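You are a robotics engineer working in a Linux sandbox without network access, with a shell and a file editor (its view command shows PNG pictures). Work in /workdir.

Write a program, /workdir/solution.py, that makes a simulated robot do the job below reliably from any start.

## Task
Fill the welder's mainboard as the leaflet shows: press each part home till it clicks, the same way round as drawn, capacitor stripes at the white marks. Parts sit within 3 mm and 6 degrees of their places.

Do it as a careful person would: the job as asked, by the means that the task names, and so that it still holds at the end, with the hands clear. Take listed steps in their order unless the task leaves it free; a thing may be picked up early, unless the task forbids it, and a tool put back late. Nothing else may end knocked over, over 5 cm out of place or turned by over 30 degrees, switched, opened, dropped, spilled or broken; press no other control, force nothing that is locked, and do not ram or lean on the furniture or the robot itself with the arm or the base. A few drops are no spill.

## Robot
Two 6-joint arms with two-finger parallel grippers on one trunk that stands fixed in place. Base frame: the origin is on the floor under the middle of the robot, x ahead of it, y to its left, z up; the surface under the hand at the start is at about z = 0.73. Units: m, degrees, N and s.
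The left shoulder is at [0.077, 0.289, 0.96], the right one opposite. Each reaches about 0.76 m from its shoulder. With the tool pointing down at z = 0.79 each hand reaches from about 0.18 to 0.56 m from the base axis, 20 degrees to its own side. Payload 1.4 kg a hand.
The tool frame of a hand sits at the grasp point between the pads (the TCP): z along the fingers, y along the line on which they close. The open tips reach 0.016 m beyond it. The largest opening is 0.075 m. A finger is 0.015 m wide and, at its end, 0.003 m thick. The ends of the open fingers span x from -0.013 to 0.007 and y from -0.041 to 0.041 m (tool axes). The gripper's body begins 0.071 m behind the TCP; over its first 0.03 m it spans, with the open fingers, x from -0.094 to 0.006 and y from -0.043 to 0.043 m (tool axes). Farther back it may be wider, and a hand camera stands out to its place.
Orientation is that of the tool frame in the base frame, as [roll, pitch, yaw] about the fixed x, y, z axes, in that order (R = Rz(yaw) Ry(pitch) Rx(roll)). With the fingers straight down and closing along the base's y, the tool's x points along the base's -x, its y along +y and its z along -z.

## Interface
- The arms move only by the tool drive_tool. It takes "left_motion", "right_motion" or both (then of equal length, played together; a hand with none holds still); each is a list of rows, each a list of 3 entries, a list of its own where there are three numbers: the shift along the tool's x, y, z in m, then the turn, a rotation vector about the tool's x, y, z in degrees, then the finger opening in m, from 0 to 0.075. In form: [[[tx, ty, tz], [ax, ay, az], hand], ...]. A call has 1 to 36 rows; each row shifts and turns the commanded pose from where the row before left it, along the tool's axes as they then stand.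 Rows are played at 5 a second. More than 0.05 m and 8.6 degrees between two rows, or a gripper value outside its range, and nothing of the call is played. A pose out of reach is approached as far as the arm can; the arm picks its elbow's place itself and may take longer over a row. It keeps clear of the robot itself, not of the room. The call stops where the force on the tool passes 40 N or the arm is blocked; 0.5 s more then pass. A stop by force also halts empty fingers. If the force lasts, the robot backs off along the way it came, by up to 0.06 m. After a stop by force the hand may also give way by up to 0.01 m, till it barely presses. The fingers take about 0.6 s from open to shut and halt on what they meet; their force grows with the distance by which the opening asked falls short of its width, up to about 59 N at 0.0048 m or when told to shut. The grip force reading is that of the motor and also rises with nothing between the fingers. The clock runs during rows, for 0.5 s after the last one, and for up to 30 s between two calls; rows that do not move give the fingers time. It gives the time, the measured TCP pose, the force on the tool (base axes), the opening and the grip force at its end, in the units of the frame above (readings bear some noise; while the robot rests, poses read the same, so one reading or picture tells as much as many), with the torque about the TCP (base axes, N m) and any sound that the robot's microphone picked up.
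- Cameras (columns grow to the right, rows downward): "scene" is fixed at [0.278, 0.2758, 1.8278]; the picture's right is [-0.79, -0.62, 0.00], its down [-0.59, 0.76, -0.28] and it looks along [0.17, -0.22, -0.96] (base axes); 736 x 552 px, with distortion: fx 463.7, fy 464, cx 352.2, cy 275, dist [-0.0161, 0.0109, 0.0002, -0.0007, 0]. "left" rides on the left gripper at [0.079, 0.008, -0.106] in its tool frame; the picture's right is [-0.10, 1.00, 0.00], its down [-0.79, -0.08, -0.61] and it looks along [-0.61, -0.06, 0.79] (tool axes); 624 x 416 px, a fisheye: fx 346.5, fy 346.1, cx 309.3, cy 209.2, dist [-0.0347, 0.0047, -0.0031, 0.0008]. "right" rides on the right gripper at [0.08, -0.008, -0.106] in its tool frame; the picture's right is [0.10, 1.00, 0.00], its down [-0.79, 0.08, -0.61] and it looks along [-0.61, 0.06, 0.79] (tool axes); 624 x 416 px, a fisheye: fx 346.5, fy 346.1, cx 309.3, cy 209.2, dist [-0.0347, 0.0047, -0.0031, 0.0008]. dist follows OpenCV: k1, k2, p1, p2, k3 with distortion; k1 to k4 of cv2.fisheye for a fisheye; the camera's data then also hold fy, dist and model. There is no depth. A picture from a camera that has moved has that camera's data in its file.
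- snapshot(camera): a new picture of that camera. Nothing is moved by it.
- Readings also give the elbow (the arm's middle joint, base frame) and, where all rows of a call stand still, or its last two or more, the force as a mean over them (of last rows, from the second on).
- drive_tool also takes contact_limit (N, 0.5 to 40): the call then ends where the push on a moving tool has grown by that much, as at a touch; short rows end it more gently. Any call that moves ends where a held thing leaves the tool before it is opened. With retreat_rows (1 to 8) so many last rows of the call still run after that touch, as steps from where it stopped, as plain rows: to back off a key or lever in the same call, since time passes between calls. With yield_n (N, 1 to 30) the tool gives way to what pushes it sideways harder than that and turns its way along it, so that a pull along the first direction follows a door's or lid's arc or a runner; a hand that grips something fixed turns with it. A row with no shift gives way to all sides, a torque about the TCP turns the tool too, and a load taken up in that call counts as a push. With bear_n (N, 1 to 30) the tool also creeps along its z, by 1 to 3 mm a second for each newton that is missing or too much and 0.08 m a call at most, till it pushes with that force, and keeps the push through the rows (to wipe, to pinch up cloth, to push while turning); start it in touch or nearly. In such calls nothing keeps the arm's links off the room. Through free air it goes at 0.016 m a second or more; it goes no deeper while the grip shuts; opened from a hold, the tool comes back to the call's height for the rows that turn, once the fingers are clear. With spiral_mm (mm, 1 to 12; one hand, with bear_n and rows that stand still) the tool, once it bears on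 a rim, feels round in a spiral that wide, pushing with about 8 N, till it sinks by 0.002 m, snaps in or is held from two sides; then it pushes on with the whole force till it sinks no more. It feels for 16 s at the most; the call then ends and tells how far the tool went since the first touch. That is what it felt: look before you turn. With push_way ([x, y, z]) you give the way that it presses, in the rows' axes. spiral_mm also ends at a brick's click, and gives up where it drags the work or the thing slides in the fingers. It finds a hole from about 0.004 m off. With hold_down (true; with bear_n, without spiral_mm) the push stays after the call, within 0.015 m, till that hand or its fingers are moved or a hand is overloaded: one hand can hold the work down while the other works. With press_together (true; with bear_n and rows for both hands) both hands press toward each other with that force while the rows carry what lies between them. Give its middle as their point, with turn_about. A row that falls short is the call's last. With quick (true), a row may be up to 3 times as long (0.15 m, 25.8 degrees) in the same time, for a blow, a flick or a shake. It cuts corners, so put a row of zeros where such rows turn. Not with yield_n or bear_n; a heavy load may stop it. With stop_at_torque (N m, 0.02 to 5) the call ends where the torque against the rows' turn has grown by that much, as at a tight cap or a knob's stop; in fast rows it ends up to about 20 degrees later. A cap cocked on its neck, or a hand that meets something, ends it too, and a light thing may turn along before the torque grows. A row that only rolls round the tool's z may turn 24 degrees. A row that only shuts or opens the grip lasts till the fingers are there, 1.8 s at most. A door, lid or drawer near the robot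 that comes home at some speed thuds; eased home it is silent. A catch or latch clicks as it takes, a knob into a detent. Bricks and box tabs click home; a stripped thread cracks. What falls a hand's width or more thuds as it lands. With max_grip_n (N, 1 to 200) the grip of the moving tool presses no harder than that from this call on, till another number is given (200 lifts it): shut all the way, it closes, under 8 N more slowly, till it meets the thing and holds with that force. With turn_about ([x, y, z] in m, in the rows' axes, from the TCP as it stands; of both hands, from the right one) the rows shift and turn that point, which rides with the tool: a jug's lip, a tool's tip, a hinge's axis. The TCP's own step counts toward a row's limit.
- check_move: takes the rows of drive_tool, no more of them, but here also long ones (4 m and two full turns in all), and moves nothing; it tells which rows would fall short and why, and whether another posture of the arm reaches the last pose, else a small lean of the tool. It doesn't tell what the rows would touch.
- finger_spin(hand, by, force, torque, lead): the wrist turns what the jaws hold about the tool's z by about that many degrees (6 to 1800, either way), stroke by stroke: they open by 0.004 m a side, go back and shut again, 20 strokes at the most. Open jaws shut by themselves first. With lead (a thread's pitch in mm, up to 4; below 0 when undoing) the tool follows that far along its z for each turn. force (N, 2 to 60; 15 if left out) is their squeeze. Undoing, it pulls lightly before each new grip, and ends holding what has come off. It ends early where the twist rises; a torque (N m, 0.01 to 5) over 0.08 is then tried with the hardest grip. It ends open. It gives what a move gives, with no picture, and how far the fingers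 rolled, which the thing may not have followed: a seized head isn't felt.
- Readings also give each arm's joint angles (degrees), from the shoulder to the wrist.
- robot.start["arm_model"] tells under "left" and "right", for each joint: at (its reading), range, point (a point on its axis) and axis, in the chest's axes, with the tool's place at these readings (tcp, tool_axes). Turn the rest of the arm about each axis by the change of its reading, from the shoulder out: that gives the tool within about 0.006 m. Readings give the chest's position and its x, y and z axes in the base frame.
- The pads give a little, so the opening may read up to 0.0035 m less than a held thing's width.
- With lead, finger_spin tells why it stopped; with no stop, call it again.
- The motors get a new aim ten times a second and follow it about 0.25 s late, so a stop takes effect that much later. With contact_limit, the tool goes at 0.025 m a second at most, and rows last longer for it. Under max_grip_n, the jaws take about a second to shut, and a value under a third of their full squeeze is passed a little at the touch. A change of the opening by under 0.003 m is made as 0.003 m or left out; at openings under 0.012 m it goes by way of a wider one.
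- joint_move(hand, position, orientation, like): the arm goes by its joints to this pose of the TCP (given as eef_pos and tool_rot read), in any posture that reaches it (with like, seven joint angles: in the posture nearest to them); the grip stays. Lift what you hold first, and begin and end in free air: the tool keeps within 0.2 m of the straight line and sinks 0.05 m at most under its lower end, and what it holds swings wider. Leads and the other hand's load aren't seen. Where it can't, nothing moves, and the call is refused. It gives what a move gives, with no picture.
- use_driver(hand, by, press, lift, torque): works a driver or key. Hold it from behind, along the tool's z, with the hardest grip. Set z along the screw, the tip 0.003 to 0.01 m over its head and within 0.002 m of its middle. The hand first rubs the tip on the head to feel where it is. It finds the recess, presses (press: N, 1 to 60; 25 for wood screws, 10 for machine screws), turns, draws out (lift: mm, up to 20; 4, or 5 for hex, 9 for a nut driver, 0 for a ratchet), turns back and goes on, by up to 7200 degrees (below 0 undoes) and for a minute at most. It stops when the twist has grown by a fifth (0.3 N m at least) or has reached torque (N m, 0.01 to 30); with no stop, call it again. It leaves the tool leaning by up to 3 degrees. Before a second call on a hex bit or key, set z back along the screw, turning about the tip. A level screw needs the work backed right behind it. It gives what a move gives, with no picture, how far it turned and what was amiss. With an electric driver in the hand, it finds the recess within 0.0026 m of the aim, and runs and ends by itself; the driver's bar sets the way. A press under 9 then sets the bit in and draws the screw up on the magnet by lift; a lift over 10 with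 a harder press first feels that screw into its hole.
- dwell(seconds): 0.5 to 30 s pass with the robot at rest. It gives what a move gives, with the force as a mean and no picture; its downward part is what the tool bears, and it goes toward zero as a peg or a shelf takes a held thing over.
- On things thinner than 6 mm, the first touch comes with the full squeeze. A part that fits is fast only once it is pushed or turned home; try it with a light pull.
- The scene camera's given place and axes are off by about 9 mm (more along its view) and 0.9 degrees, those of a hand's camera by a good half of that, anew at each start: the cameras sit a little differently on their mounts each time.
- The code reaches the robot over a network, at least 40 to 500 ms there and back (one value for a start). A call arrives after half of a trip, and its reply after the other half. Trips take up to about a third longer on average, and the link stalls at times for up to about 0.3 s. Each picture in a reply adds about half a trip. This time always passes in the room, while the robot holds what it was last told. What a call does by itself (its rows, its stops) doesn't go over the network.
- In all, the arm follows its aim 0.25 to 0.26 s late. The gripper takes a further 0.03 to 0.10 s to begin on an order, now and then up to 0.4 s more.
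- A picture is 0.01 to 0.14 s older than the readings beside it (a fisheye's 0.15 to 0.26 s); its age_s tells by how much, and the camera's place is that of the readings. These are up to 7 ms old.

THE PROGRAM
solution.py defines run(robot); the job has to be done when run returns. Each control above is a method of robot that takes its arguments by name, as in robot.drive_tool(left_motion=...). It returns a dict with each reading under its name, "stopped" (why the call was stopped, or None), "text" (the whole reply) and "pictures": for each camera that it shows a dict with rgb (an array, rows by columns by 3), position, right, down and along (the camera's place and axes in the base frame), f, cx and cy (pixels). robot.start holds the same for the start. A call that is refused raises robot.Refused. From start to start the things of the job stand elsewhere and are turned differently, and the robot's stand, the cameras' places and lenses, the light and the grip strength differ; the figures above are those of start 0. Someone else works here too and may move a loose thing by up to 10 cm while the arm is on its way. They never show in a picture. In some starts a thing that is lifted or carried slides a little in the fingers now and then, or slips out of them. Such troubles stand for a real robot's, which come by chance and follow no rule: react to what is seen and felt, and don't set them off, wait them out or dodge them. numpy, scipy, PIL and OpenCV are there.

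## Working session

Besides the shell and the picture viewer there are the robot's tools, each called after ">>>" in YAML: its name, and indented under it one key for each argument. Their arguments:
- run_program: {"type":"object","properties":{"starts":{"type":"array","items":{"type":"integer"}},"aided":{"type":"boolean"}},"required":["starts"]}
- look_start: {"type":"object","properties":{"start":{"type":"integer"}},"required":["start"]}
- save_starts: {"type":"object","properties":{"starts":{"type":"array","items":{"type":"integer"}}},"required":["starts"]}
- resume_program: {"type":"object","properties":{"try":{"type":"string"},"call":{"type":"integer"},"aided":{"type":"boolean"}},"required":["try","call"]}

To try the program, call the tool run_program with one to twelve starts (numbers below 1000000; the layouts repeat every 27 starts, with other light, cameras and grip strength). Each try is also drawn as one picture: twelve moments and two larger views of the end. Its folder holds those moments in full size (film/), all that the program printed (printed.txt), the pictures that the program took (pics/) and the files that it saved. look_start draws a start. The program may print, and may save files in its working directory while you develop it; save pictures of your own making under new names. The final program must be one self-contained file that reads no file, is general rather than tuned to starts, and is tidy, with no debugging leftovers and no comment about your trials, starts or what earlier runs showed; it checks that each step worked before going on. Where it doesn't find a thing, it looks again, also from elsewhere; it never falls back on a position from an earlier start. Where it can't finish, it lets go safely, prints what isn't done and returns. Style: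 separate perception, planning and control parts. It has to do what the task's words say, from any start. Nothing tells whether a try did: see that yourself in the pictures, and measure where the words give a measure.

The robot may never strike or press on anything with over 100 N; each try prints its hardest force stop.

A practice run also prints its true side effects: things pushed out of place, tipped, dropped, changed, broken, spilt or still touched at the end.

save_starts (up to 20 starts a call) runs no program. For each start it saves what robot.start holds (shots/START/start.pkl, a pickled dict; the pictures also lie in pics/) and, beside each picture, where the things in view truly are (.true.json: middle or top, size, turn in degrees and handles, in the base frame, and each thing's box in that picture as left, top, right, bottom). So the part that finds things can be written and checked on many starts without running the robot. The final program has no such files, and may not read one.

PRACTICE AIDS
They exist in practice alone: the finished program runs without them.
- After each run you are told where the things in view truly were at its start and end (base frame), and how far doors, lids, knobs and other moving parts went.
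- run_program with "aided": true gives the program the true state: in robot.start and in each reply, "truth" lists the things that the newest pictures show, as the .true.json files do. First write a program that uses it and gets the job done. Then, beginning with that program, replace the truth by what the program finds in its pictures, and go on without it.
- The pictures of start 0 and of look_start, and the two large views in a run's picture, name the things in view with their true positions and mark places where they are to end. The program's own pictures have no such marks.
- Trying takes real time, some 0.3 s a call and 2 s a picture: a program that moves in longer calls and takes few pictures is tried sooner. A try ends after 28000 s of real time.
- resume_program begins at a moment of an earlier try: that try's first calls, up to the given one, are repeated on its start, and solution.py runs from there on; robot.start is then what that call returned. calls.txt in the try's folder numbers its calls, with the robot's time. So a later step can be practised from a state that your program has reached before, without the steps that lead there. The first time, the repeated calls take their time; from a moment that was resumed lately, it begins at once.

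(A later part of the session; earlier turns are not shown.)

```bash
cd /workdir; wc runs/018_start31/say.txt; cut -c1-220 runs/018_start31/say.txt | tail -150
```

```text
  189  2079 10732 runs/018_start31/say.txt
 112 touch  [ 5.2 -1.   3.3] [ 3.2  3.3 -0.1]   
 115 sweep  [-0.3  1.6  4.3] [ 3.4  3.5 -0.1] b0.75 p0.83 0.7  
 116 F6     [-0.4  1.6  4.1] [-0.1  0.2 -0.1]   F7.1
 117 F13    [ 0.7 -0.   2.6] [-0.4  0.2 -0.2]   F17.0
 118 F19    [-1.2 -2.4  0.3] [-0.8  0.3 -0.1]   F23.6
 119 F25    [-2.  -4.8 -4.4] [-1.5  0.3 -0.1]   F28.7
 120 F30    [-1.7 -5.9 -5.9] [-1.8  0.1 -0.1]   F34.2
 121 F26    [ 0.1 -3.7 -1.3] [-6.3 -1.2  0.1]   F28.5
 122 F28    [-1.1 -3.3 -4.6] [ 2.2 -0.4 -0.2]   F24.7
 123 F30    [-0.7 -5.7 -7.8] [-2.2  0.1 -0.5]   F30.0
 125 end    [-0.3  2.5  3. ] [-0.7 -0.5 -0.4] b0.79 p0.87 1.9  
 129 hover  [ 3.5 -0.2 24.3] [ 3.4  3.4 -0.3] b0.78 p0.72 1.9  
 131 hover  [4.  1.3 9.8] [3.6 3.1 0.3] b0.76 p0.80 1.6  
 132 aim    [4.7 0.  6.7] [3.5 3.6 0.1]   
 134 touch  [ 5.2 -2.4  3.1] [ 3.1  3.9 -0.1]   
 137 sweep  [1.4 2.7 2.4] [4.1 3.6 0.3] b0.74 p0.52 0.9  
 140 sweep  [-5.3  2.6  2.8] [ 4.1  3.5 -0.1] b0.76 p0.55 1.0  
 141 end    [-6.9  2.5  2.7] [ 4.1  3.7 -0.2] b0.76 p0.55 1.0  
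 145 hover  [ 1.6  3.3 21.8] [3.4 3.6 0.3] b0.78 p0.70 1.8  
 147 hover  [ 2.9  1.6 10.2] [3.8 3.9 0.3] b0.76 p0.82 1.8  
 148 aim    [3.9 1.2 7.7] [3.6 3.5 0.1]   
 150 touch  [ 4.  -1.3  3.3] [ 3.1  3.9 -0.2]   
 153 sweep  [2.1 2.8 2.1] [4.2 3.  0.2] b0.75 p0.54 0.9  
 156 sweep  [-6.   2.6  2.5] [ 4.3  3.8 -0.1] b0.76 p0.53 1.0  
 157 end    [-6.9  2.4  2.7] [4.2 3.7 0. ] b0.76 p0.55 1.0  
 158 RESULT F1 F2 put back
 165 set down [-1.1  1.4  3.4 -0.2  0.1  0.3] p0.72 1.9 [0.3, -0.5, 0.7]
 167 PLAN F1 F2 left tilt 15 side -1 cost 1.6 [0.479 0.321 0.728] 
 169 look True True [] [ 1.2 -0.4  1.1  0.1 -0.5 -0. ] 0.95
 171 down [ -1.2   0.4 -28.    0.    0.3   0. ] [-0.6 -0.3  0.4 -0.1 -0.9 -0.1] 0.92
 173 down [ 0.3 -0.7 -4.4  0.   0.  -0.1] [-0.3  0.8 -0.1  0.1 -1.4 -0. ] 0.91
 176 shut 55.1 56.0 [-1.1  1.1  0.4 -0.2  0.2  0. ]
 181 hover  [ 1.8  1.3 20.4] [3.5 3.9 0.5] b0.76 p0.80 0.9  
 183 hover  [3.5 1.6 9.2] [ 3.5  3.7 -0.2] b0.75 p0.84 0.7  
 183 aim    [3.5 1.6 9.2] [ 3.5  3.7 -0.2]   
 185 touch  [ 3.  -0.3  3.9] [ 3.   4.  -0.3]   
 188 sweep  [-0.1  1.3  4.4] [ 3.1  4.3 -0.8] b0.75 p0.81 1.0  
 189 F6     [-4.6  1.3  4.1] [-0.1  0.9 -0.1]   F6.1
 190 F13    [-3.7  0.   2.5] [-0.3  0.8 -0.2]   F19.5
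 191 F19    [-4.2 -1.5  0.9] [-0.5  0.7 -0.2]   F24.4
 192 F25    [-4.6 -5.1 -4.2] [-1.1  0.9 -0.4]   F28.1
 193 F30    [-4.8 -5.7 -5.9] [-1.2  0.7 -0.3]   F33.6
 194 F26    [-4.5 -3.1 -1.1] [-5.5 -0.4 -0.1]   F28.3
 195 F28    [-5.1 -2.8 -2.8] [ 3.2 -0.2 -0.2]   F24.4
 196 F30    [-3.4 -3.1 -3.5] [-1.5 -1.5  0.1]   F29.0
 198 end    [-4.7  2.7  6.3] [-0.4 -2.8  0.6] b0.75 p0.76 0.8  
 202 hover  [ 3.9 -0.8 22. ] [ 3.6  3.4 -0.1] b0.76 p0.66 1.1  
 204 hover  [ 4.  -0.4 10.5] [ 3.2  3.1 -0. ] b0.75 p0.79 1.5  
 205 aim    [ 4.6 -0.9  6.4] [ 3.4  3.7 -0.1]   
 207 touch  [ 4.6 -2.   3.4] [ 3.1  3.9 -0.1]   
 210 sweep  [-0.5  3.4  2. ] [ 3.7  4.4 -0.8] b0.76 p0.73 0.9  
 211 F6     [-0.2  2.7  0.9] [-0.1  0.2 -0.3]   F7.0
 212 F13    [ 1.   1.3 -0.5] [-0.3  0.1 -0.5]   F17.4
 213 F19    [ 1.7 -0.1 -1.7] [-0.5  0.1 -0.6]   F23.3
 214 F25    [-0.1 -2.2 -4.6] [-1.   0.1 -0.4]   F29.5
 215 F30    [-1.7 -3.8 -8.6] [-1.5  0.1 -0.3]   F34.3
 216 F26    [ 0.1 -2.4 -4.7] [-5.3  0.2 -0.4]   F28.1
 217 F28    [-0.4 -1.6 -5.5] [ 3.3  0.1 -0.5]   F23.9
 218 F30    [-0.  -2.4 -8.1] [-1.   0.4 -0.4]   F29.5
 220 end    [-0.3  3.2  1.5] [ 0.2 -0.3  0.1] b0.76 p0.64 1.2  
 224 hover  [ 2.7  1.  21. ] [3.5 3.7 0.5] b0.76 p0.68 1.7  
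 226 hover  [3.6 1.8 8.5] [ 3.9  3.4 -0. ] b0.75 p0.54 1.3  
 226 aim    [3.6 1.8 8.5] [ 3.9  3.4 -0. ]   
 228 touch  [ 3.8 -1.5  2. ] [ 3.2  3.8 -0.2]   
 231 sweep  [-0.7  3.2  1.2] [ 4.   3.3 -0.7] b0.76 p0.60 1.3  
 232 F6     [-0.1  2.4  0.7] [ 0.2  0.4 -0.2]   F7.0
 233 F13    [ 0.9  1.4 -0.8] [ 0.1  0.4 -0.3]   F17.5
 234 F19    [ 0.   0.6 -2. ] [-0.1  0.4 -0.2]   F23.8
 235 F25    [-1.2 -2.4 -5.5] [-0.7  0.6 -0.2]   F28.7
 236 F30    [-1.2 -4.2 -8.8] [-1.2  0.6 -0.3]   F32.9
 237 F26    [ 0.5 -2.4 -5.1] [-5.   0.3  0. ]   F28.6
 238 F28    [-0.1 -3.  -3.1] [ 3.3  0.1 -0.1]   F25.0
 239 F30    [ 0.1 -2.8 -7.9] [-0.9  0.2 -0.1]   F28.3
 241 end    [-0.3  3.3  1.4] [ 0.3 -0.2  0.1] b0.77 p0.66 2.0  
 242 RESULT F1 F2 put back
 249 set down [ 1.6  1.3  3.  -0.  -0.3  0.1] p0.58 2.2 [-4.5, -0.4, 0.6]
 251 PLAN F1 F2 left tilt 25 side -1 cost 3.1 [0.482 0.321 0.728] 
 253 look True True [] [ 1.9 -0.9  1.2 -0.1 -1.2  1. ] 0.93
 255 down [ -2.   -0.5 -27.2  -0.2  -0.1   0.3] [-0.5  0.   0.   0.2 -1.5 -0. ] 0.92
 258 down [-0.3 -0.3 -4.2 -0.1  0.1  0.1] [-0.6  0.   0.3  0.2 -1.7 -0.2] 0.87
 260 shut 55.5 56.0 [-0.3 -0.   0.9  0.1 -0.1 -0.1]
 265 hover  [ 2.   0.7 21.2] [3.4 3.3 0.1] b0.78 p0.70 0.4  
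 267 hover  [2.6 0.4 9.6] [3.2 3.6 0.3] b0.75 p0.75 0.5  
 268 aim    [ 4.6 -0.2  5.9] [2.9 3.  0.1]   
 270 touch  [ 3.9 -0.4  4.9] [2.8 3.1 0.2]   
 273 sweep  [-2.7  0.9  5.1] [ 3.2  3.4 -0.3] b0.77 p0.78 0.5  
 274 end    [-2.9  1.1  5. ] [ 3.2  3.4 -0.4] b0.77 p0.78 0.5  
 278 hover  [ 2.8  0.1 22.7] [3.5 4.8 0.4] b0.77 p0.63 0.6  
 280 hover  [ 5.3 -1.4  9.5] [3.4 3.  0.6] b0.75 p0.75 0.6  
 282 aim    [ 5.5 -0.4  7.6] [ 3.8  3.1 -0. ]   
 284 touch  [ 3.8 -1.2  4.5] [3.4 3.3 0.1]   
 287 sweep  [-2.9  0.7  5.1] [ 3.4  3.4 -0.6] b0.76 p0.78 0.5  
 288 end    [-3.2  0.8  5.1] [ 3.4  3.3 -0.6] b0.76 p0.78 0.5  
 292 hover  [ 1.3  2.7 22.4] [3.8 4.3 0.1] b0.75 p0.62 0.7  
 294 hover  [ 3.   0.7 11.1] [3.6 3.3 0.1] b0.76 p0.76 0.6  
 295 aim    [4.  0.6 6.5] [ 3.6  3.2 -0.2]   
 297 touch  [3.2 0.1 5.1] [ 3.4  3.3 -0.2]   
 300 sweep  [2.2 0.1 5.3] [ 3.2  3.5 -0.4] b0.75 p0.77 0.4  
 303 sweep  [0.2 1.2 4.5] [ 3.5  3.7 -0.6] b0.76 p0.78 0.4  
 304 F6     [-4.3  1.3  4.7] [-0.4  0.9  0.9]   F8.8
 305 F13    [-3.6 -0.4  3.4] [-0.6  0.9  0.7]   F18.0
 306 F19    [-5.3 -2.5  1.1] [-1.1  0.9  0.8]   F23.4
 307 F25    [-6.3 -6.7 -4.3] [-2.   1.2  0.9]   F27.0
 308 F30    [-5.6 -8.2 -5.4] [-2.2  1.1  0.7]   F33.2
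 309 F26    [-4.2 -5.4 -0.8] [-6.5  0.   0.9]   F27.6
 310 F28    [-5.  -5.2 -2.2] [1.9 0.5 1. ]   F22.0
 311 F30    [-4.1 -7.9 -4.4] [-3.3 -0.3  0.9]   F28.8
 313 end    [-5.6  1.7  6.5] [-1.6 -2.1  0.9] b0.75 p0.78 1.1  
 314 RESULT F1 F2 put back
 321 set down [ 2.2 -0.4  2.1 -0.1 -0.5 -0.1] p0.84 1.4 [-0.1, 1.5, 1.1]
 323 PLAN F1 F2 left tilt 10 side -1 cost 5.0 [0.482 0.32  0.727] 
 325 look True True [] [ 1.1 -0.   1.4 -0.1  0.1  0.1] 0.95
 327 down [ -1.5   0.7 -28.1   0.    0.3   0. ] [-0.4 -0.1  0.1  0.  -0.5  0.1] 0.94
 330 down [-0.   0.2 -4.2 -0.2  0.2  0.1] [-0.2  0.1  0.4  0.1 -1.  -0.1] 0.92
 332 shut 55.5 56.0 [-0.6  0.1  0.1 -0.2  0.2  0.1]
 337 hover  [ 2.4 -0.3 21.5] [3.7 3.5 0.1] b0.76 p0.87 0.5  
 339 hover  [ 3.3 -0.5  8.3] [ 3.6  4.2 -0.1] b0.76 p0.86 0.7  
 340 aim    [ 5.  -0.2  6.2] [ 3.6  3.7 -0.1]   
 342 touch  [ 4.1 -0.9  4. ] [ 3.3  3.9 -0.1]   
 345 sweep  [-0.5  1.2  5. ] [ 3.8  3.8 -0.6] b0.78 p0.85 0.7  
 346 F6     [-1.6  1.3  4.5] [-0.1  0.3 -0.2]   F6.1
 347 F13    [-0.9  0.3  3. ] [-0.2  0.3 -0.4]   F17.5
 348 F19    [-1.6 -0.8  1.4] [-0.5  0.3 -0.3]   F24.6
 349 F25    [-1.6 -2.8 -0.2] [-0.8  0.3 -0.3]   F28.2
 350 F30    [-1.6 -5.1 -4.9] [-1.5  0.2 -0.3]   F32.2
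 351 F26    [-0.9 -2.6  0.1] [-5.6 -1.2 -0.1]   F27.6
 352 F28    [-1.6 -2.2 -1.9] [ 3.1 -0.5 -0.2]   F24.8
 353 F30    [-0.9 -1.9 -2.9] [-1.6 -2.1  0. ]   F29.5
 355 end    [-1.7  2.4  6.7] [-0.8 -2.4  0.3] b0.76 p0.73 1.2  
 359 hover  [ 1.1 -0.8 22.9] [ 3.1  3.  -0. ] b0.76 p0.78 0.8  
 361 hover  [4.9 0.2 9.6] [3.7 3.9 0.4] b0.75 p0.80 1.1  
 362 aim    [ 5.2 -0.3  6.6] [3.4 3.8 0.1]   
 364 touch  [ 4.1 -1.8  2.9] [ 3.1  4.1 -0.3]   
 367 sweep  [2.4 2.9 2.7] [ 4.   3.3 -0.7] b0.77 p0.84 1.2  
 370 sweep  [-6.2  2.2  3.3] [ 3.7  3.9 -1.6] b0.77 p0.82 1.1  
 371 end    [-6.4  2.2  3.3] [ 3.7  3.9 -1.8] b0.78 p0.81 1.2  
 375 hover  [ 2.   0.8 22.3] [ 3.7  3.3 -0.3] b0.76 p0.78 1.1  
 377 hover  [3.5 0.4 7.4] [3.6 3.9 0.5] b0.76 p0.82 1.2  
 378 aim    [2.9 0.4 5.5] [ 3.6  4.1 -0.1]   
 380 touch  [ 2.5 -1.   2.7] [ 3.3  4.2 -0.2]   
 383 sweep  [-0.6  0.1  0.6] [ 3.3  3.9 -0.6] b0.77 p0.77 1.6  
 384 F6     [0.2 0.3 2.2] [ 0.   0.3 -0.2]   F7.4
 385 F13    [ 1.1 -0.9  0.6] [-0.2  0.2 -0.3]   F18.8
 386 F19    [ 1.9 -3.5 -1.3] [-0.5  0.2 -0.5]   F23.1
 387 F25    [ 0.3 -5.2 -5. ] [-0.7  0.3 -0.3]   F28.2
 388 F30    [ 1.4 -6.9 -7.8] [-0.9  0.3 -0.5]   F32.9
 389 F26    [ 1.  -3.2 -2.1] [-4.9 -0.6  0.1]   F28.8
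 390 heard  snap
 390 F28    [ 0.6 -4.6 -5.2] [ 3.1 -0.6  0. ]  SNAP F24.0
 391 RESULT F1 F2 2
```

```bash
cd /workdir/dev; wc -l src/*; grep -n "^class \|^def \|    def " src/e_planning.py src/g_job.py src/f_control.py; grep -n -i "cover" src/*.py
```

```text
   125 src/a_geometry.py
    93 src/b0_solids.py
   251 src/b1_shapes.py
   266 src/c0_render.py
   424 src/c1_view.py
   131 src/d_kinematics.py
   323 src/e_planning.py
   249 src/f_control.py
   472 src/g_job.py
  2334 total
src/e_planning.py:18:def bounds(frame, points):
src/e_planning.py:23:def part_box(kind, frame):
src/e_planning.py:27:class Obstacles:
src/e_planning.py:30:    def __init__(self, scene, without=()):
src/e_planning.py:39:    def clearance(self, points):
src/e_planning.py:50:class Grasp:
src/e_planning.py:53:    def __init__(self, kind, heading, tilt, tips=None):
src/e_planning.py:65:class Roll:
src/e_planning.py:68:    def __init__(self, grasp, kind, lean):
src/e_planning.py:75:def plain_holds(kind):
src/e_planning.py:85:def rolling_holds(kind):
src/e_planning.py:96:class Entry:
src/e_planning.py:99:    def __init__(self, kind, side, attempt=0):
src/e_planning.py:112:class Stop:
src/e_planning.py:115:    def __init__(self, cost=np.inf, gap=0.0):
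src/e_planning.py:119:class Pick:
src/e_planning.py:122:    def __init__(self, hand, item, grasp, stop, release=None):
src/e_planning.py:127:class Plan:
src/e_planning.py:130:    def __init__(self, pick, drop, place=None, side=0, spot=None):
src/e_planning.py:135:def cheapest(options):
src/e_planning.py:140:class Planner:
src/e_planning.py:143:    def __init__(self, calibration, scene):
src/e_planning.py:153:    def hand_points(self, hand, tool, opening):
src/e_planning.py:157:    def posture(self, hand, tool):
src/e_planning.py:163:    def strain(self, hand, tool):
src/e_planning.py:176:    def doubt(self, hand, grasp):
src/e_planning.py:180:    def lookout(self, pick):
src/e_planning.py:191:    def stop(self, hand, grasp, frame, obstacles, widest, wanted, passing=()):
src/e_planning.py:211:    def table_stop(self, hand, grasp, frame, obstacles):
src/e_planning.py:214:    def insertions(self, place):
src/e_planning.py:233:    def plan(self, place):
src/e_planning.py:248:    def direct(self, item, place, insertions):
src/e_planning.py:253:    def picks(self, item, holds, frame=None):
src/e_planning.py:263:    def spots(self, item, place, swings):
src/e_planning.py:275:    def handy_spots(self, item, place, insertions):
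src/e_planning.py:284:    def moving(self, picks, spots):
src/e_planning.py:296:    def detour(self, item, place, insertions):
src/e_planning.py:302:    def righting(self, item, place):
src/e_planning.py:311:    def clearing(self, place):
src/e_planning.py:319:    def put_back(self, plan):
src/g_job.py:20:def station(hand, view):
src/g_job.py:25:def pinched(kind, grip):
src/g_job.py:33:class Dropped(Exception):
src/g_job.py:37:class Worker:
src/g_job.py:43:    def __init__(self, robot, planner, hand):
src/g_job.py:50:    def carry_level(self):
src/g_job.py:53:    def rise(self):
src/g_job.py:65:    def cross(self, goal, *legs):
src/g_job.py:76:    def travel(self, spot):
src/g_job.py:84:    def survey(self, spots):
src/g_job.py:102:    def sight_board(self, view, fit):
src/g_job.py:109:    def approach(self, pick):
src/g_job.py:124:    def sight_part(self, pick):
src/g_job.py:135:    def close_in(self, pick, height):
src/g_job.py:153:    def pick(self, plan):
src/g_job.py:177:    def clicked(self):
src/g_job.py:180:    def check_hold(self):
src/g_job.py:184:    def part(self):
src/g_job.py:187:    def move_part(self, goal, pace):
src/g_job.py:191:    def carry(self, goal):
src/g_job.py:194:    def let_go(self, opening):
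src/g_job.py:202:    def set_down(self, plan):
src/g_job.py:226:    def observe(self, learn=False):
src/g_job.py:246:    def find_held(self, view):
src/g_job.py:253:    def seat_error(self, place, point=np.zeros(3)):
src/g_job.py:257:    def report(self, tag, place, entry):  #dev
src/g_job.py:261:    def touch_down(self, place, entry):
src/g_job.py:280:    def sweep(self, place, entry):
src/g_job.py:298:    def press(self, place, entry):
src/g_job.py:315:    def seat(self, place, entry):
src/g_job.py:325:    def insert(self, plan):
src/g_job.py:348:class Job:
src/g_job.py:351:    def __init__(self, robot):
src/g_job.py:357:    def park(self):
src/g_job.py:361:    def use(self, hand):
src/g_job.py:369:    def begin(self):
src/g_job.py:382:    def search(self, kinds):
src/g_job.py:393:    def choose(self, place):
src/g_job.py:404:    def carry_out(self, plan):
src/g_job.py:423:    def free_hand(self, plan):
src/g_job.py:432:    def fill(self, place):
src/g_job.py:461:def run(robot):
src/f_control.py:15:class Halted(Exception):
src/f_control.py:19:class Arm:
src/f_control.py:22:    def __init__(self, robot, hand, calibration):
src/f_control.py:35:    def take(self, reply):
src/f_control.py:43:    def sense(self, joints):
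src/f_control.py:47:    def tool(self, links=None):
src/f_control.py:50:    def jacobian(self, links, point):
src/f_control.py:55:    def reach(self, goal, links=None):
src/f_control.py:59:    def jump(self, joints):
src/f_control.py:74:    def regain_step(self):
src/f_control.py:79:    def rows_to(self, command):
src/f_control.py:92:    def play(self, commands):
src/f_control.py:108:    def lead(self, sides):
src/f_control.py:111:    def slack(self, share=0.6):
src/f_control.py:116:    def follow(self, path, least=SMALLEST_MOVE, learn=True):
src/f_control.py:141:    def line(self, links, goal, shares):
src/f_control.py:149:    def glide(self, *legs):
src/f_control.py:159:    def creep(self, goal):
src/f_control.py:164:    def landing(self, links, grip, goal):
src/f_control.py:171:    def nudge(self, grip, goal, height, leeway):
src/f_control.py:177:    def steer(self, goal, leeway):
src/f_control.py:180:    def correct(self, error, jacobian, leeway):
src/f_control.py:195:    def lower(self, point, depth):
src/f_control.py:200:    def bear(self, point, force, way, goal=None, rows=5):
src/f_control.py:213:    def relax(self):
src/f_control.py:219:    def set_jaw(self, opening):
src/f_control.py:224:class Eye:
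src/f_control.py:227:    def __init__(self, robot, arm):
src/f_control.py:235:    def view(self, data):
src/f_control.py:238:    def look(self):
src/f_control.py:245:    def settle_mount(self, view):
src/b1_shapes.py:27:def cover():
src/b1_shapes.py:198:COVER = Kind(Shape(cover()), (56, 54, 24), (51, 49), (3.5, 3.5), (0, 14), 5, rim=3, hollow=True)
src/b1_shapes.py:228:    Place("F1 F2", COVER, -130, -60, fuse_plate()),
src/c0_render.py:140:        """What no body covers is continued from the picture round it."""
src/c1_view.py:201:        """For the cells behind the board: 1 where something covers the mat, -1 where it is bare, 0 where unseen."""
src/c1_view.py:294:            return self.discover(poses, self.on_mat)
src/c1_view.py:296:        found = self.discover({**poses, **stray_poses(sought, scene.table())}, self.on_mat, lost)
src/c1_view.py:298:            found += self.discover(stray_poses(sought, scene.board[2, 3] + 3 * MM), self.on_board, lost)
src/c1_view.py:320:    def discover(self, poses, region, lost=None):
src/c1_view.py:325:            left[self.covered(item)] = 0
src/c1_view.py:334:                left[self.covered(item)] = 0
src/c1_view.py:343:    def covered(self, item, margin=4):
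src/c1_view.py:352:        around = self.covered(item, 9) & ~self.covered(item)
src/c1_view.py:354:            around &= ~self.covered(other)
src/e_planning.py:103:        self.short = self.sweep * np.r_[ENTRIES[attempt], 0] * MM * [1, {COVER: 0.4, FUSE: 0.55}.get(kind, 1), 1]
src/g_job.py:435:        if place.kind is COVER and scene.filled != LEAFLET[:LEAFLET.index(place)]:
```

```bash
cd /workdir; for s in 30 15 33 28; do echo "=== $s"; grep -n "" runs/018_start$s/say.txt | cut -c1-160 | sed -n '1,200p' | awk '/PLAN F1 F2/{p=1} p' | cut -d: -f2- ; done | head -150
```

```text
=== 30
 153 PLAN F1 F2 left tilt 0 side 0 cost 1.0 [0.518 0.431 0.732] DETOUR cover h88 -> cover [0.36 0.28] h91 t0
 155 look True True [] [ 1.6 11.2 -3.5 -2.2  0.2  5.6] 0.82
 157 down [  0.3   1.9 -29.6  -0.2   0.2   0.2] [-1.3  2.7  0.9  1.   0.3  0.8] 0.85
 162 down [ 1.9  3.1 -1.2  0.1 -0.8  0.2] [ 0.4 -2.3  0.7  0.7  0.5 -0. ] 0.81
 164 shut 53.4 54.0 [-1.9 -1.5  0.3 -0.2  0.1  0.2]
 171 set down [-2.8 -1.4  1.7 -0.1  0.5 -0.4] p0.84 0.6 [0.2, -0.4, 1.6]
 173 PLAN F1 F2 left tilt 20 side -1 cost 0.0 [0.357 0.279 0.729] 
 175 look True True [] [-0.6 12.7  0.6 -0.4 -0.3  1.1] 0.93
 175 PLAN F1 F2 left tilt 20 side -1 cost 0.0 [0.357 0.291 0.729] 
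 178 look True True [] [ 0.6 -0.4  0.1  0.1 -0.1  0. ] 0.93
 180 down [  0.   -0.8 -27.6  -0.2  -0.   -0.1] [-0.6  0.2  0.5 -0.  -1.  -0. ] 0.91
 182 down [ 0.5  0.8 -2.9 -0.  -0.1  0. ] [-0.8 -1.2  0.4 -0.3 -1.4 -0.1] 0.88
 184 shut 55.4 56.0 [-1.3 -0.2 -0.4  0.3  0.1 -0.2]
 189 hover  [ 3.3  1.6 22.7] [ 3.9  2.5 -0.3] b0.80 p0.72 0.5  
 191 hover  [ 2.8  2.6 12.5] [3.9 2.8 0.4] b0.82 p0.85 0.5  
 196 aim    [ 2.7  2.9 11.9] [4.  3.2 0.3]   
 198 touch  [ 2.5  2.6 11.7] [3.8 3.4 0.2]   
 201 sweep  [ 3.   5.9 12.2] [ 4.   3.2 -0.4] b0.81 p0.84 0.5  
 202 end    [ 2.7  5.8 12.3] [ 4.   3.4 -0.4] b0.81 p0.83 0.6  
 206 hover  [ 0.8 -3.1 13.2] [ 2.5  3.6 -0.3] b0.81 p0.86 0.3  
 208 hover  [ 3.8 -3.1  2.6] [2.7 3.9 0.1] b0.81 p0.77 0.5  
 213 aim    [ 5.1 -2.9  7.3] [2.8 3.3 0. ]   
 215 touch  [ 5.  -3.4  1.9] [ 2.6  3.6 -0.1]   
 218 sweep  [-0.6  0.2  0.2] [ 2.3  3.8 -0.3] b0.82 p0.79 0.5  
 219 F6     [0.  0.2 0.5] [-0.2  0.  -0.3]   F11.7
 220 heard  snap
 220 F13    [ 0.9 -2.3 -1.1] [-0.6 -0.  -0.4]  SNAP F20.8
 221 RESULT F1 F2 1
=== 15
  96 PLAN F1 F2 left tilt 20 side -1 cost 0.0 [0.423 0.505 0.733] 
  98 look True True [] [ 0.2 -0.5  1.2 -0.8 -0.7 -0.1] 0.94
 100 down [  0.1   1.4 -27.7  -0.3  -0.    0.2] [-0.2 -0.5 -0.6 -0.1 -1.1 -0.1] 0.92
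 102 down [-0.6  0.2 -4.6 -0.2 -0.2  0.1] [ 0.4  0.7  0.8 -0.3 -1.7  0.2] 0.9
 104 shut 55.2 56.0 [-0.   1.4  1.5 -0.3 -0.5  0. ]
 109 hover  [ 0.6 -3.  20.2] [ 2.8  4.  -0.1] b0.77 p0.79 2.1  
 111 hover  [ 2.6  0.6 10.4] [ 3.6  3.2 -0.3] b0.78 p0.79 2.0  
 112 aim    [4.8 0.1 7.5] [3.3 2.6 0.2]   
 114 touch  [ 3.6 -0.5  4.3] [3.  2.8 0.3]   
 117 sweep  [4.2 1.7 4.5] [ 3.4  3.2 -0.1] b0.75 p0.80 1.8  
 120 sweep  [-1.5  1.7  4.7] [ 3.4  3.7 -1. ] b0.78 p0.80 1.9  
 121 F6     [-5.1  1.8  3.4] [0.1 1.  0.5]   F6.1
 122 F13    [-3.6  0.9  1.5] [0.  0.9 0.4]   F17.1
 123 F19    [-2.9 -1.2 -0.6] [-0.4  0.7  0.3]   F22.8
 124 F25    [-4.2 -4.4 -5.5] [-1.2  0.7  0.4]   F27.9
 125 F30    [-3.8 -5.  -7.7] [-1.6  0.2  0.4]   F32.5
 126 F26    [-4.1 -2.5 -3. ] [-5.9 -0.7  0.9]   F27.5
 127 F28    [-3.7 -3.6 -4.4] [ 2.3 -0.9  0.7]   F23.6
 128 F30    [-3.5 -4.7 -6.6] [-2.5 -1.6  0.9]   F29.1
 130 end    [-6.4  2.4  5.9] [-1.1 -2.5  1.4] b0.81 p0.88 3.1  
 134 hover  [ 3.7 -2.8 24.7] [3.2 3.1 0.1] b0.78 p0.79 3.1  
 136 hover  [ 4.9 -0.3  9.9] [3.7 3.7 0.1] b0.73 p0.83 3.0  
 137 aim    [ 5.  -1.3  7. ] [3.4 3.7 0.2]   
 139 touch  [ 4.2 -3.5  2.2] [2.7 4.  0.1]   
 142 sweep  [-0.8 -0.5  0.2] [ 3.   4.4 -0.5] b0.75 p0.68 3.2  
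 143 F6     [-0.1 -0.9  0.1] [ 0.1  0.5 -0.3]   F6.4
 144 F13    [ 1.9 -2.1 -2.5] [-0.   0.4 -0.4]   F18.0
 145 heard  snap
 145 F19    [ 2.2 -5.  -5.6] [-0.5  0.2 -0.4]  SNAP F23.4
 146 RESULT F1 F2 1
=== 33
 107 PLAN F1 F2 left tilt 20 side -1 cost 0.0 [0.375 0.483 0.726] 
 109 look True True [] [-0.7 -0.7  0.3 -1.5 -0.9 -0.3] 0.94
 111 down [ -0.1   0.7 -26.7   0.    0.2   0.1] [ 0.5  0.6  0.3 -0.8 -1.   0.2] 0.93
 113 down [ 0.6  0.8 -3.8 -0.  -0.   0.2] [-0.7  0.4  0.2 -1.  -1.2 -0.1] 0.73
 115 shut 55.3 56.0 [-0.2 -0.6 -0.4 -0.5 -0.1 -0. ]
 120 hover  [ 2.2 -0.1 22.7] [2.8 4.  0.2] b0.81 p0.78 0.6  
 122 hover  [3.1 0.2 7.8] [ 3.6  3.3 -0.1] b0.80 p0.80 0.3  
 123 aim    [4.7 0.8 7.4] [ 3.7  3.  -0.1]   
 125 touch  [ 4.3 -1.3  3.5] [ 3.2  3.2 -0.2]   
 128 sweep  [-0.   2.1  4.2] [ 3.6  2.9 -0.6] b0.82 p0.80 0.5  
 129 F6     [-2.1  1.9  4.5] [-0.2  0.7  0.2]   F7.2
 130 F13    [-1.8  0.7  3.1] [-0.4  0.8  0.1]   F16.8
 131 F19    [-3.6 -0.4  1.9] [-0.7  0.9  0.2]   F23.1
 132 F25    [-3.7 -4.3 -3. ] [-1.4  1.1  0.1]   F26.9
 133 F30    [-4.7 -5.5 -5.2] [-1.9  0.5  0.3]   F34.2
 134 F26    [-1.7 -3.7 -0.5] [-6.3 -0.6  0.3]   F27.3
 135 F28    [-3.9 -3.3 -2.4] [2.1 0.1 0.2]   F24.1
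 136 F30    [-2.9 -5.5 -4.2] [-2.9 -0.8  0.4]   F29.0
 138 end    [-2.6  2.1  5.6] [-1.4 -1.6  0.4] b0.83 p0.81 1.8  
 142 hover  [ 4.  -2.8 22.1] [ 2.9  4.3 -0. ] b0.79 p0.77 1.8  
 144 hover  [ 5.5  1.1 10.9] [ 4.1  3.3 -0.2] b0.79 p0.78 1.7  
 145 aim    [ 5.2 -0.2  9. ] [ 3.8  3.3 -0.2]   
 147 touch  [ 3.2 -2.8  1.9] [ 3.   3.7 -0.1]   
 150 sweep  [-0.8 -0.3  0.5] [ 3.2  4.  -0.6] b0.79 p0.63 1.9  
 151 F6     [-0.2 -0.6  1.3] [-0.1  0.3 -0.2]   F7.0
 152 heard  snap
 152 F13    [ 0.8 -2.3 -1.2] [-0.2  0.1 -0.4]  SNAP F17.8
 153 RESULT F1 F2 1
=== 28
 117 PLAN F1 F2 left tilt 20 side -1 cost 0.0 [0.493 0.502 0.726] 
 119 look True True [] [ 0.2  2.1  0.9 -0.1 -0.3  0.1] 0.83
 121 down [  1.9  -0.5 -29.2  -0.2  -0.2  -0. ] [-0.6 -0.6  0.5  1.  -1.  -0.1] 0.8
 123 down [ 1.9 -0.1 -2.8  0.3 -0.5  0. ] [ 0.2 -0.   0.1  0.9 -1.6 -0.2] 0.81
 125 shut 55.4 56.0 [-1.  -0.8  0.4  0.4  0.3 -0.1]
 130 hover  [ 1.3  0.2 21.8] [3.3 3.8 0.1] b0.76 p0.71 -0.1  
 132 hover  [ 2.6  1.1 10.8] [ 3.4  3.3 -0. ] b0.76 p0.79 -0.3  
 137 aim    [ 5.1 -0.4  7.3] [2.9 2.7 0. ]   
 139 touch  [ 3.8 -2.5  1.5] [2.3 3.1 0. ]   
 142 sweep  [-0.5 -0.2  0.8] [ 2.2  3.3 -0.2] b0.77 p0.69 -0.2  
 143 F6     [0.3 0.  0.8] [ 0.1  0.4 -0. ]   F6.5
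 144 F13    [ 1.  -1.9 -0.7] [-0.1  0.5 -0.3]   F16.7
 145 heard  snap
 145 F19    [-1.2 -4.9 -2.8] [-0.7  0.4 -0.1]  SNAP F23.1
 146 RESULT F1 F2 0
```

```bash
cd /workdir/dev; sed -n 1,135p src/e_planning.py; sed -n 20,60p src/b1_shapes.py; sed -n 150,251p src/b1_shapes.py
```

```text
# ---------------------------------------------------------------- Planning

SIDES = {"left": 1, "right": -1}
WIDEST = 0.075
CARRY_HEIGHT = 68 * MM
# The hand's camera, in the tool frame, has to stay ahead of the robot's body.
HAND_CAMERA = np.array([0.08, 0, -0.106])
BODY_FRONT = 0.21
# Successive tries at a socket: by how many mm the part comes down short, along and across.
ENTRIES = ((3.5, 5.0), (4.5, 7.5), (2.5, 2.5))
ALL_ROUND = sorted(range(-150, 181, 30), key=abs)
# The arm is unsteady when its elbow is straighter than this.
ELBOW_SAFE = 33 * DEG


def bounds(frame, points):
    """The box round some points: its pose, half its size, and its edges' radius."""
    return frame @ pose((points.min(axis=0) + points.max(axis=0)) / 2), np.ptp(points, axis=0) / 2, 0.0


def part_box(kind, frame):
    return frame @ pose(kind.middle), kind.size / 2, kind.size[0] / 2 if kind.round else 0.0


class Obstacles:
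    """Boxes round everything that stands on the table."""

    def __init__(self, scene, without=()):
        board = scene.board
        hulls = CRADLE.hulls + ([] if BARE_BOARD in without else BARE_BOARD.hulls)
        self.boxes = [bounds(board @ scene.stand, STAND.outline)]
        self.boxes += [bounds(board, triangles.reshape(-1, 3)) for triangles in hulls]
        self.boxes += [bounds(board @ place.frame, place.shape.outline) for place in LEAFLET if place not in without]
        self.boxes += [part_box(place.kind, board @ place.seat) for place in scene.filled if place not in without]
        self.boxes += [part_box(item.kind, item.frame) for item in scene.loose if item not in without]

    def clearance(self, points):
        least, middle = 0.05, points.mean(axis=0)
        radius = np.linalg.norm(points - middle, axis=1).max()
        for frame, half, rounding in self.boxes:
            if np.linalg.norm(frame[:3, 3] - middle) < radius + np.linalg.norm(half) + least:
                beyond = np.abs(apply(inverse(frame), points)) - half + [rounding, rounding, 0]
                across = np.linalg.norm(np.maximum(beyond[:, :2], 0), axis=1) + np.minimum(beyond[:, :2].max(axis=1), 0)
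                least = min(least, np.maximum(across - rounding, beyond[:, 2]).min())
        return least


class Grasp:
    """A way to hold a part: the tool's pose in the part's frame, and the width between the pads."""

    def __init__(self, kind, heading, tilt, tips=None):
        self.kind, self.tips = kind, kind.tips if tips is None else tips
        self.flat = self.tips < 3 * MM
        tool = tool_pose((0, 0, 0), heading, tilt)
        closing = tool[:3, 1]
        self.pinch = (kind.pinch + closing * (closing @ (kind.middle - kind.pinch))
                      + UP * max(self.tips + 5 * MM - kind.pinch[2], 0))
        height = self.tips + 16 * MM * np.cos(tilt) + 6.5 * MM * abs(np.sin(tilt))
        self.tool = shifted(tool, self.pinch + tool[:3, 2] * (self.pinch[2] - height) / np.cos(tilt))
        self.width = kind.size[0] if kind.round else np.abs(closing) @ kind.size


class Roll:
    """The same hold once the part is rolled into another stance, but for a lean that it drops by itself."""

    def __init__(self, grasp, kind, lean):
        self.kind, self.width = kind, grasp.width
        tool = kind.attitude @ inverse(grasp.kind.attitude) @ grasp.tool
        self.tool = turned(tool, apply(inverse(grasp.tool), grasp.pinch), tool[:3, 1] * lean * np.sign(tilt_of(tool)))
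        self.possible = abs(tool[2, 1]) < 0.15 and -47 * DEG < tilt_of(self.tool) < 52 * DEG


def plain_holds(kind):
    """Grasps to move a part by, each as (grasp, hold at the end, cost)."""
    headings = range(0, 360, 30 if kind.round else 90)
    heights = {kind.tips, max(kind.size[2] - 11 * MM, kind.tips)}
    for heading, tilt, tips in itertools.product(headings, (-30, -20, -10, 0, 10, 20, 30, 40, 45, 50), heights):
        grasp = Grasp(kind, heading * DEG, tilt * DEG, tips)
        if grasp.width < WIDEST - 10 * MM:
            yield grasp, grasp, (tilt / 30) ** 2 + 2 * (tips > kind.tips) + (heading != 90)


def rolling_holds(kind):
    """Grasps to roll a toppled part a quarter turn toward upright."""
    targets = [stance for stance in kind.base.stances if stance.rolls == kind.rolls - 1]
    for heading, tilt, target in itertools.product(range(0, 360, 45 if kind.round else 90), (-40, -35, 40, 45), targets):
        grasp = Grasp(kind, heading * DEG, tilt * DEG)
        for lean in (0, 5, 10):
            roll = Roll(grasp, target, lean * DEG)
            if roll.possible:
                yield grasp, roll, (lean / 6) ** 2


class Entry:
    """A leaning pose over the seat, with one corner dipped in, short of the corner that it is swept into."""

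    def __init__(self, kind, side, attempt=0):
        mating = kind.plug > 0
        self.side = side
        self.sweep = np.r_[mating * [side, 1], 0]
        self.short = self.sweep * np.r_[ENTRIES[attempt], 0] * MM * [1, {COVER: 0.4, FUSE: 0.55}.get(kind, 1), 1]
        low = -self.sweep if kind.hollow else self.sweep
        lean = mating * np.array(kind.lean) * DEG
        self.corner = low * np.r_[kind.plug, 0] / 2
        rotation = turn([-low[1] * lean[1], low[0] * lean[0], 0])
        touch = self.corner - self.short + UP * (kind.rim - kind.home - mating.any() * MM)
        self.frame = pose(touch - rotation @ self.corner, rotation)


class Stop:
    """One end of a transfer: what it costs, and the gap to leave at each pad."""

    def __init__(self, cost=np.inf, gap=0.0):
        self.cost, self.gap = cost, gap


class Pick:
    """A hand's grasp on a part as it lies, and the hold in which it will set the part down."""

    def __init__(self, hand, item, grasp, stop, release=None):
        self.hand, self.item, self.grasp, self.release = hand, item, grasp, release or grasp
        self.cost, self.gap = stop.cost, stop.gap


class Plan:
    """How one hand takes one part to its place, or to a spot on the table."""

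    def __init__(self, pick, drop, place=None, side=0, spot=None):
        self.pick, self.drop, self.place, self.side, self.spot = pick, drop, place, side, spot
        self.cost = pick.cost + drop.cost


def cheapest(options):
    solids = [rod(-10.2, 10.2, 5, 9.3, WHITE)]
    for s in (-1, 1):
        cap = rod(s * 10.2, s * 18.3, 5, 9.4, MAT)[0]
        solids += [(cap[cap[:, 2] > 6.5], NICKEL, 0), (cap[cap[:, 2] < 7], MAT, 0)]
    return solids


def cover():
    return walls(0, 0, 50.4, 48.6, 2.8, 0, 22, AMBER) + [block(0, 0, 50.4, 48.6, 20, 22, HAZE)]


def bridge():
    return foot(28, 21.5, 3, 9.1) + [
        block(0, 0, 34, 27.9, 5, 19.2, DARK, 2.2), block(0, 0, 28.4, 22.5, 18, 19.4, SILVER),
        post(0, 0, [(18.4, 8.4), (20.3, 6.4)], NICKEL, 10)]


def relay():
    return foot(24, 17.8, 3, 7.6) + [block(0, 0, 30, 24.3, 4.9, 32.8, WHITE, 1)]


def terminal(poles, colour):
    length = 10 * poles + 3
    solids = foot(length - 5, 13, poles, 11.5 if poles == 2 else 8.1, 3.9)
    solids.append(block(0, 0, length, 18.8, 3.9, 23.2, colour, 1.5))
    for x in row(poles, 10):
        solids += [post(x, 3, [(22, 7), (23.4, 5.5)], SILVER, 10), block(x, -9.4, 6.7, 0.4, 8.2, 15.8, CHIP)]
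    return solids


def snubber():
    return foot(34, 13, 4, 7.25, 4.7) + [block(0, 0, 40, 18.2, 4.7, 33.6, YELLOW, 1.7)]


def heat_sink():
    solids = walls(0, 0, 17, 5.8, 2.9, 0, 36, BRASS)
    for side in (-1, 1):
        solids += [block(x, side * 8.02, 1.55, 4.45, 0, 36, BRASS) for x in row(4, 7)]
        solids += [block(side * 13.75, y, 4.7, 1.55, 0, 36, BRASS) for y in row(3, 5)]
    return solids

        self.fingers = {side: Shape(finger(side, side == barred)) for side in (-1, 1)}
        self.palm = Shape([block(-38.5, 0, 89, 74.8, -95, -75.9, GREY)])

    def pieces(self, opening):
        fingers = [(shape, pose((0, side * opening / 2, 0))) for side, shape in self.fingers.items()]
        return fingers + [(self.palm, np.eye(4))]


class Kind:
    """A kind of part: x runs along it, z up from its foot, and its front faces -y.

    size: its outer measures. plug: those of the section that mates with the board.
    lean: degrees by which it is tipped along and across to enter.
    pinch: y and z of the point to hold it by. tips: how far above its foot the fingers end.
    rim, home: its foot's height over the board as it enters, and when seated.
    hollow: it goes over its socket, not into it. sided: its front differs from its back.
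    """

    def __init__(self, shape, size, plug, lean, pinch, tips, rim=5, home=0, hollow=False, sided=False):
        self.base, self.attitude, self.rolls = self, HERE, 0
        self.pieces, self.outline = [(shape, HERE)], shape.outline
        self.size, self.plug, self.pinch = np.array(size) * MM, np.array(plug) * MM, np.r_[0, pinch] * MM
        self.tips, self.rim, self.home = tips * MM, rim * MM, home * MM
        self.lean, self.hollow, self.sided = lean, hollow, sided
        self.middle, self.round = UP * self.size[2] / 2, size[0] == size[1]
        sides = [turn([90 * DEG, 0, 0]) @ turn(UP * spin * DEG) for spin in range(0, 360, 45 if self.round else 90)]
        toppled = [Toppled(self, roll) for roll in sides + [turn([np.pi, 0, 0])] if size[2] > 15]
        self.stances = [self] + [stance for stance in toppled if stance.steady]


class Toppled:
    """A kind of part as it rests on its side or its top; attitude is its own frame in a level one."""

    def __init__(self, base, roll):
        faces = ConvexHull((base.outline - base.middle) @ roll.T).equations
        face = faces[np.argmax(faces[:, 2] / faces[:, 3])]
        rotation = turn(np.cross(face[:3], -UP)) @ roll
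        points = base.outline @ rotation.T
        self.size = np.ptp(points, axis=0)
        self.base, self.rolls, self.steady = base, 1 - round(roll[2, 2]), -face[2] > np.cos(10 * DEG)
        self.attitude = pose(-points.min(axis=0) - self.size * [0.5, 0.5, 0], rotation)
        self.pieces, self.outline = [(base.pieces[0][0], self.attitude)], apply(self.attitude, base.outline)
        self.middle, self.pinch = UP * self.size[2] / 2, apply(self.attitude, base.pinch)
        self.tips = self.pinch[2] - 10 * MM if self.pinch[2] > 15 * MM else MM
        self.round = base.round and self.rolls == 2


FUSE = Kind(Shape(fuse()), (38, 10, 10), (37, 1), (8.5, 0), (0, 5), 1, rim=10.7, home=5.9, hollow=True)
COVER = Kind(Shape(cover()), (56, 54, 24), (51, 49), (3.5, 3.5), (0, 14), 5, rim=3, hollow=True)
BRIDGE = Kind(Shape(bridge(), 0.975), (34, 28, 19), (28, 22), (4.5, 7), (0, 14), 9.5)
RELAY = Kind(Shape(relay()), (30, 24, 34), (24, 18), (5, 8), (0, 21), 12)
TERMINAL_4 = Kind(Shape(terminal(4, TEAL)), (43, 19, 23), (38, 13), (3.5, 9), (0, 15), 10.5, rim=4.5, sided=True)
TERMINAL_2 = Kind(Shape(terminal(2, ORANGE)), (23, 19, 23), (18, 13), (6, 9), (0, 15), 10.5, rim=4.5, sided=True)
SNUBBER = Kind(Shape(snubber()), (40, 19, 34), (34, 13), (3.5, 10), (0, 20), 11)
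HEAT_SINK = Kind(Shape(heat_sink()), (32, 20, 36), (17, 6), (6, 13), (0, 20), 9, rim=21, hollow=True)
CARD = Kind(Shape(gate_card()), (54, 13, 44), (48, 11), (3, 10), (2.7, 23), 12, sided=True)
CHOKE = Kind(Shape(choke(), 0.97), (37, 22, 46), (30, 16), (5.2, 9), (0, 27), 15)
TRANSFORMER = Kind(Shape(transformer()), (44, 36, 43), (38, 30), (4.2, 5.5), (0, 25), 13)
CAPACITOR = Kind(Shape(capacitor(), 0.985), (35, 35, 50), (0, 35), (0, 6), (0, 32), 20, rim=7, sided=True)
for _n, _k in list(globals().items()):  #dev
    if isinstance(_k, Kind):  #dev
        _k.name, _k.shape = _n.lower(), _k.pieces[0][0]  #dev
        for _i, _t in enumerate(_k.stances[1:]):  #dev
            _t.name = f"{_k.name}/{_i}"  #dev


class Place:
    """Where a part belongs: mm to the right of the board's middle, and away from the robot."""

    def __init__(self, label, kind, right, away, solids):
        self.label, self.kind, self.shape = label, kind, Shape(solids)
        self.frame = pose((right * MM, away * MM, 0))
        self.seat = shifted(self.frame, UP * kind.home)


LEAFLET = [
    Place("F1", FUSE, -130, -46.5, fuse_clips()),
    Place("F2", FUSE, -130, -73.5, fuse_clips()),
    Place("F1 F2", COVER, -130, -60, fuse_plate()),
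    Place("D1", BRIDGE, -40, 4, socket(28, 22, 3, 8.9)),
    Place("K2", RELAY, -92, 4, socket(24, 18, 3, 7.65)),
    Place("K1", RELAY, -140, 4, socket(24, 18, 3, 7.65)),
    Place("X1", TERMINAL_4, 68, -72, socket(38, 13, 4, 8.1, TEAL)),
    Place("X2", TERMINAL_2, 134, -72, socket(18, 13, 2, 11.4, ORANGE)),
    Place("C5", SNUBBER, -56, -62, socket(34, 13, 4, 7.25)),
    Place("C6", SNUBBER, 2, -62, socket(34, 13, 4, 7.25)),
    Place("Q1", HEAT_SINK, 12, 4, transistor()),
    Place("Q2", HEAT_SINK, 60, 4, transistor()),
    Place("G1", CARD, 126, 17, socket(48.4, 11.2, 6, 6.15, WHITE)),
    Place("G2", CARD, 126, -23, socket(48.4, 11.2, 6, 6.15, WHITE)),
    Place("L1", CHOKE, 138, 66, socket(29.6, 15.8, 3, 9.6)),
    Place("T1", TRANSFORMER, 78, 66, socket(37.6, 29.7, 4, 8.1)),
    Place("C4", CAPACITOR, 18, 66, ring()),
    Place("C3", CAPACITOR, -34, 66, ring()),
    Place("C2", CAPACITOR, -86, 66, ring()),
    Place("C1", CAPACITOR, -138, 66, ring()),
]
BARE_BOARD = Shape([block(0, 0, 339.9, 200.2, -1.6, 0, PCB)])
CRADLE = Shape(cradle())
STAND = Shape([block(0, 20, 440, 40, 0, 300, PAPER)])
BOARD_HEIGHT = 30.5 * MM
KINDS = list(dict.fromkeys(place.kind for place in LEAFLET))
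```

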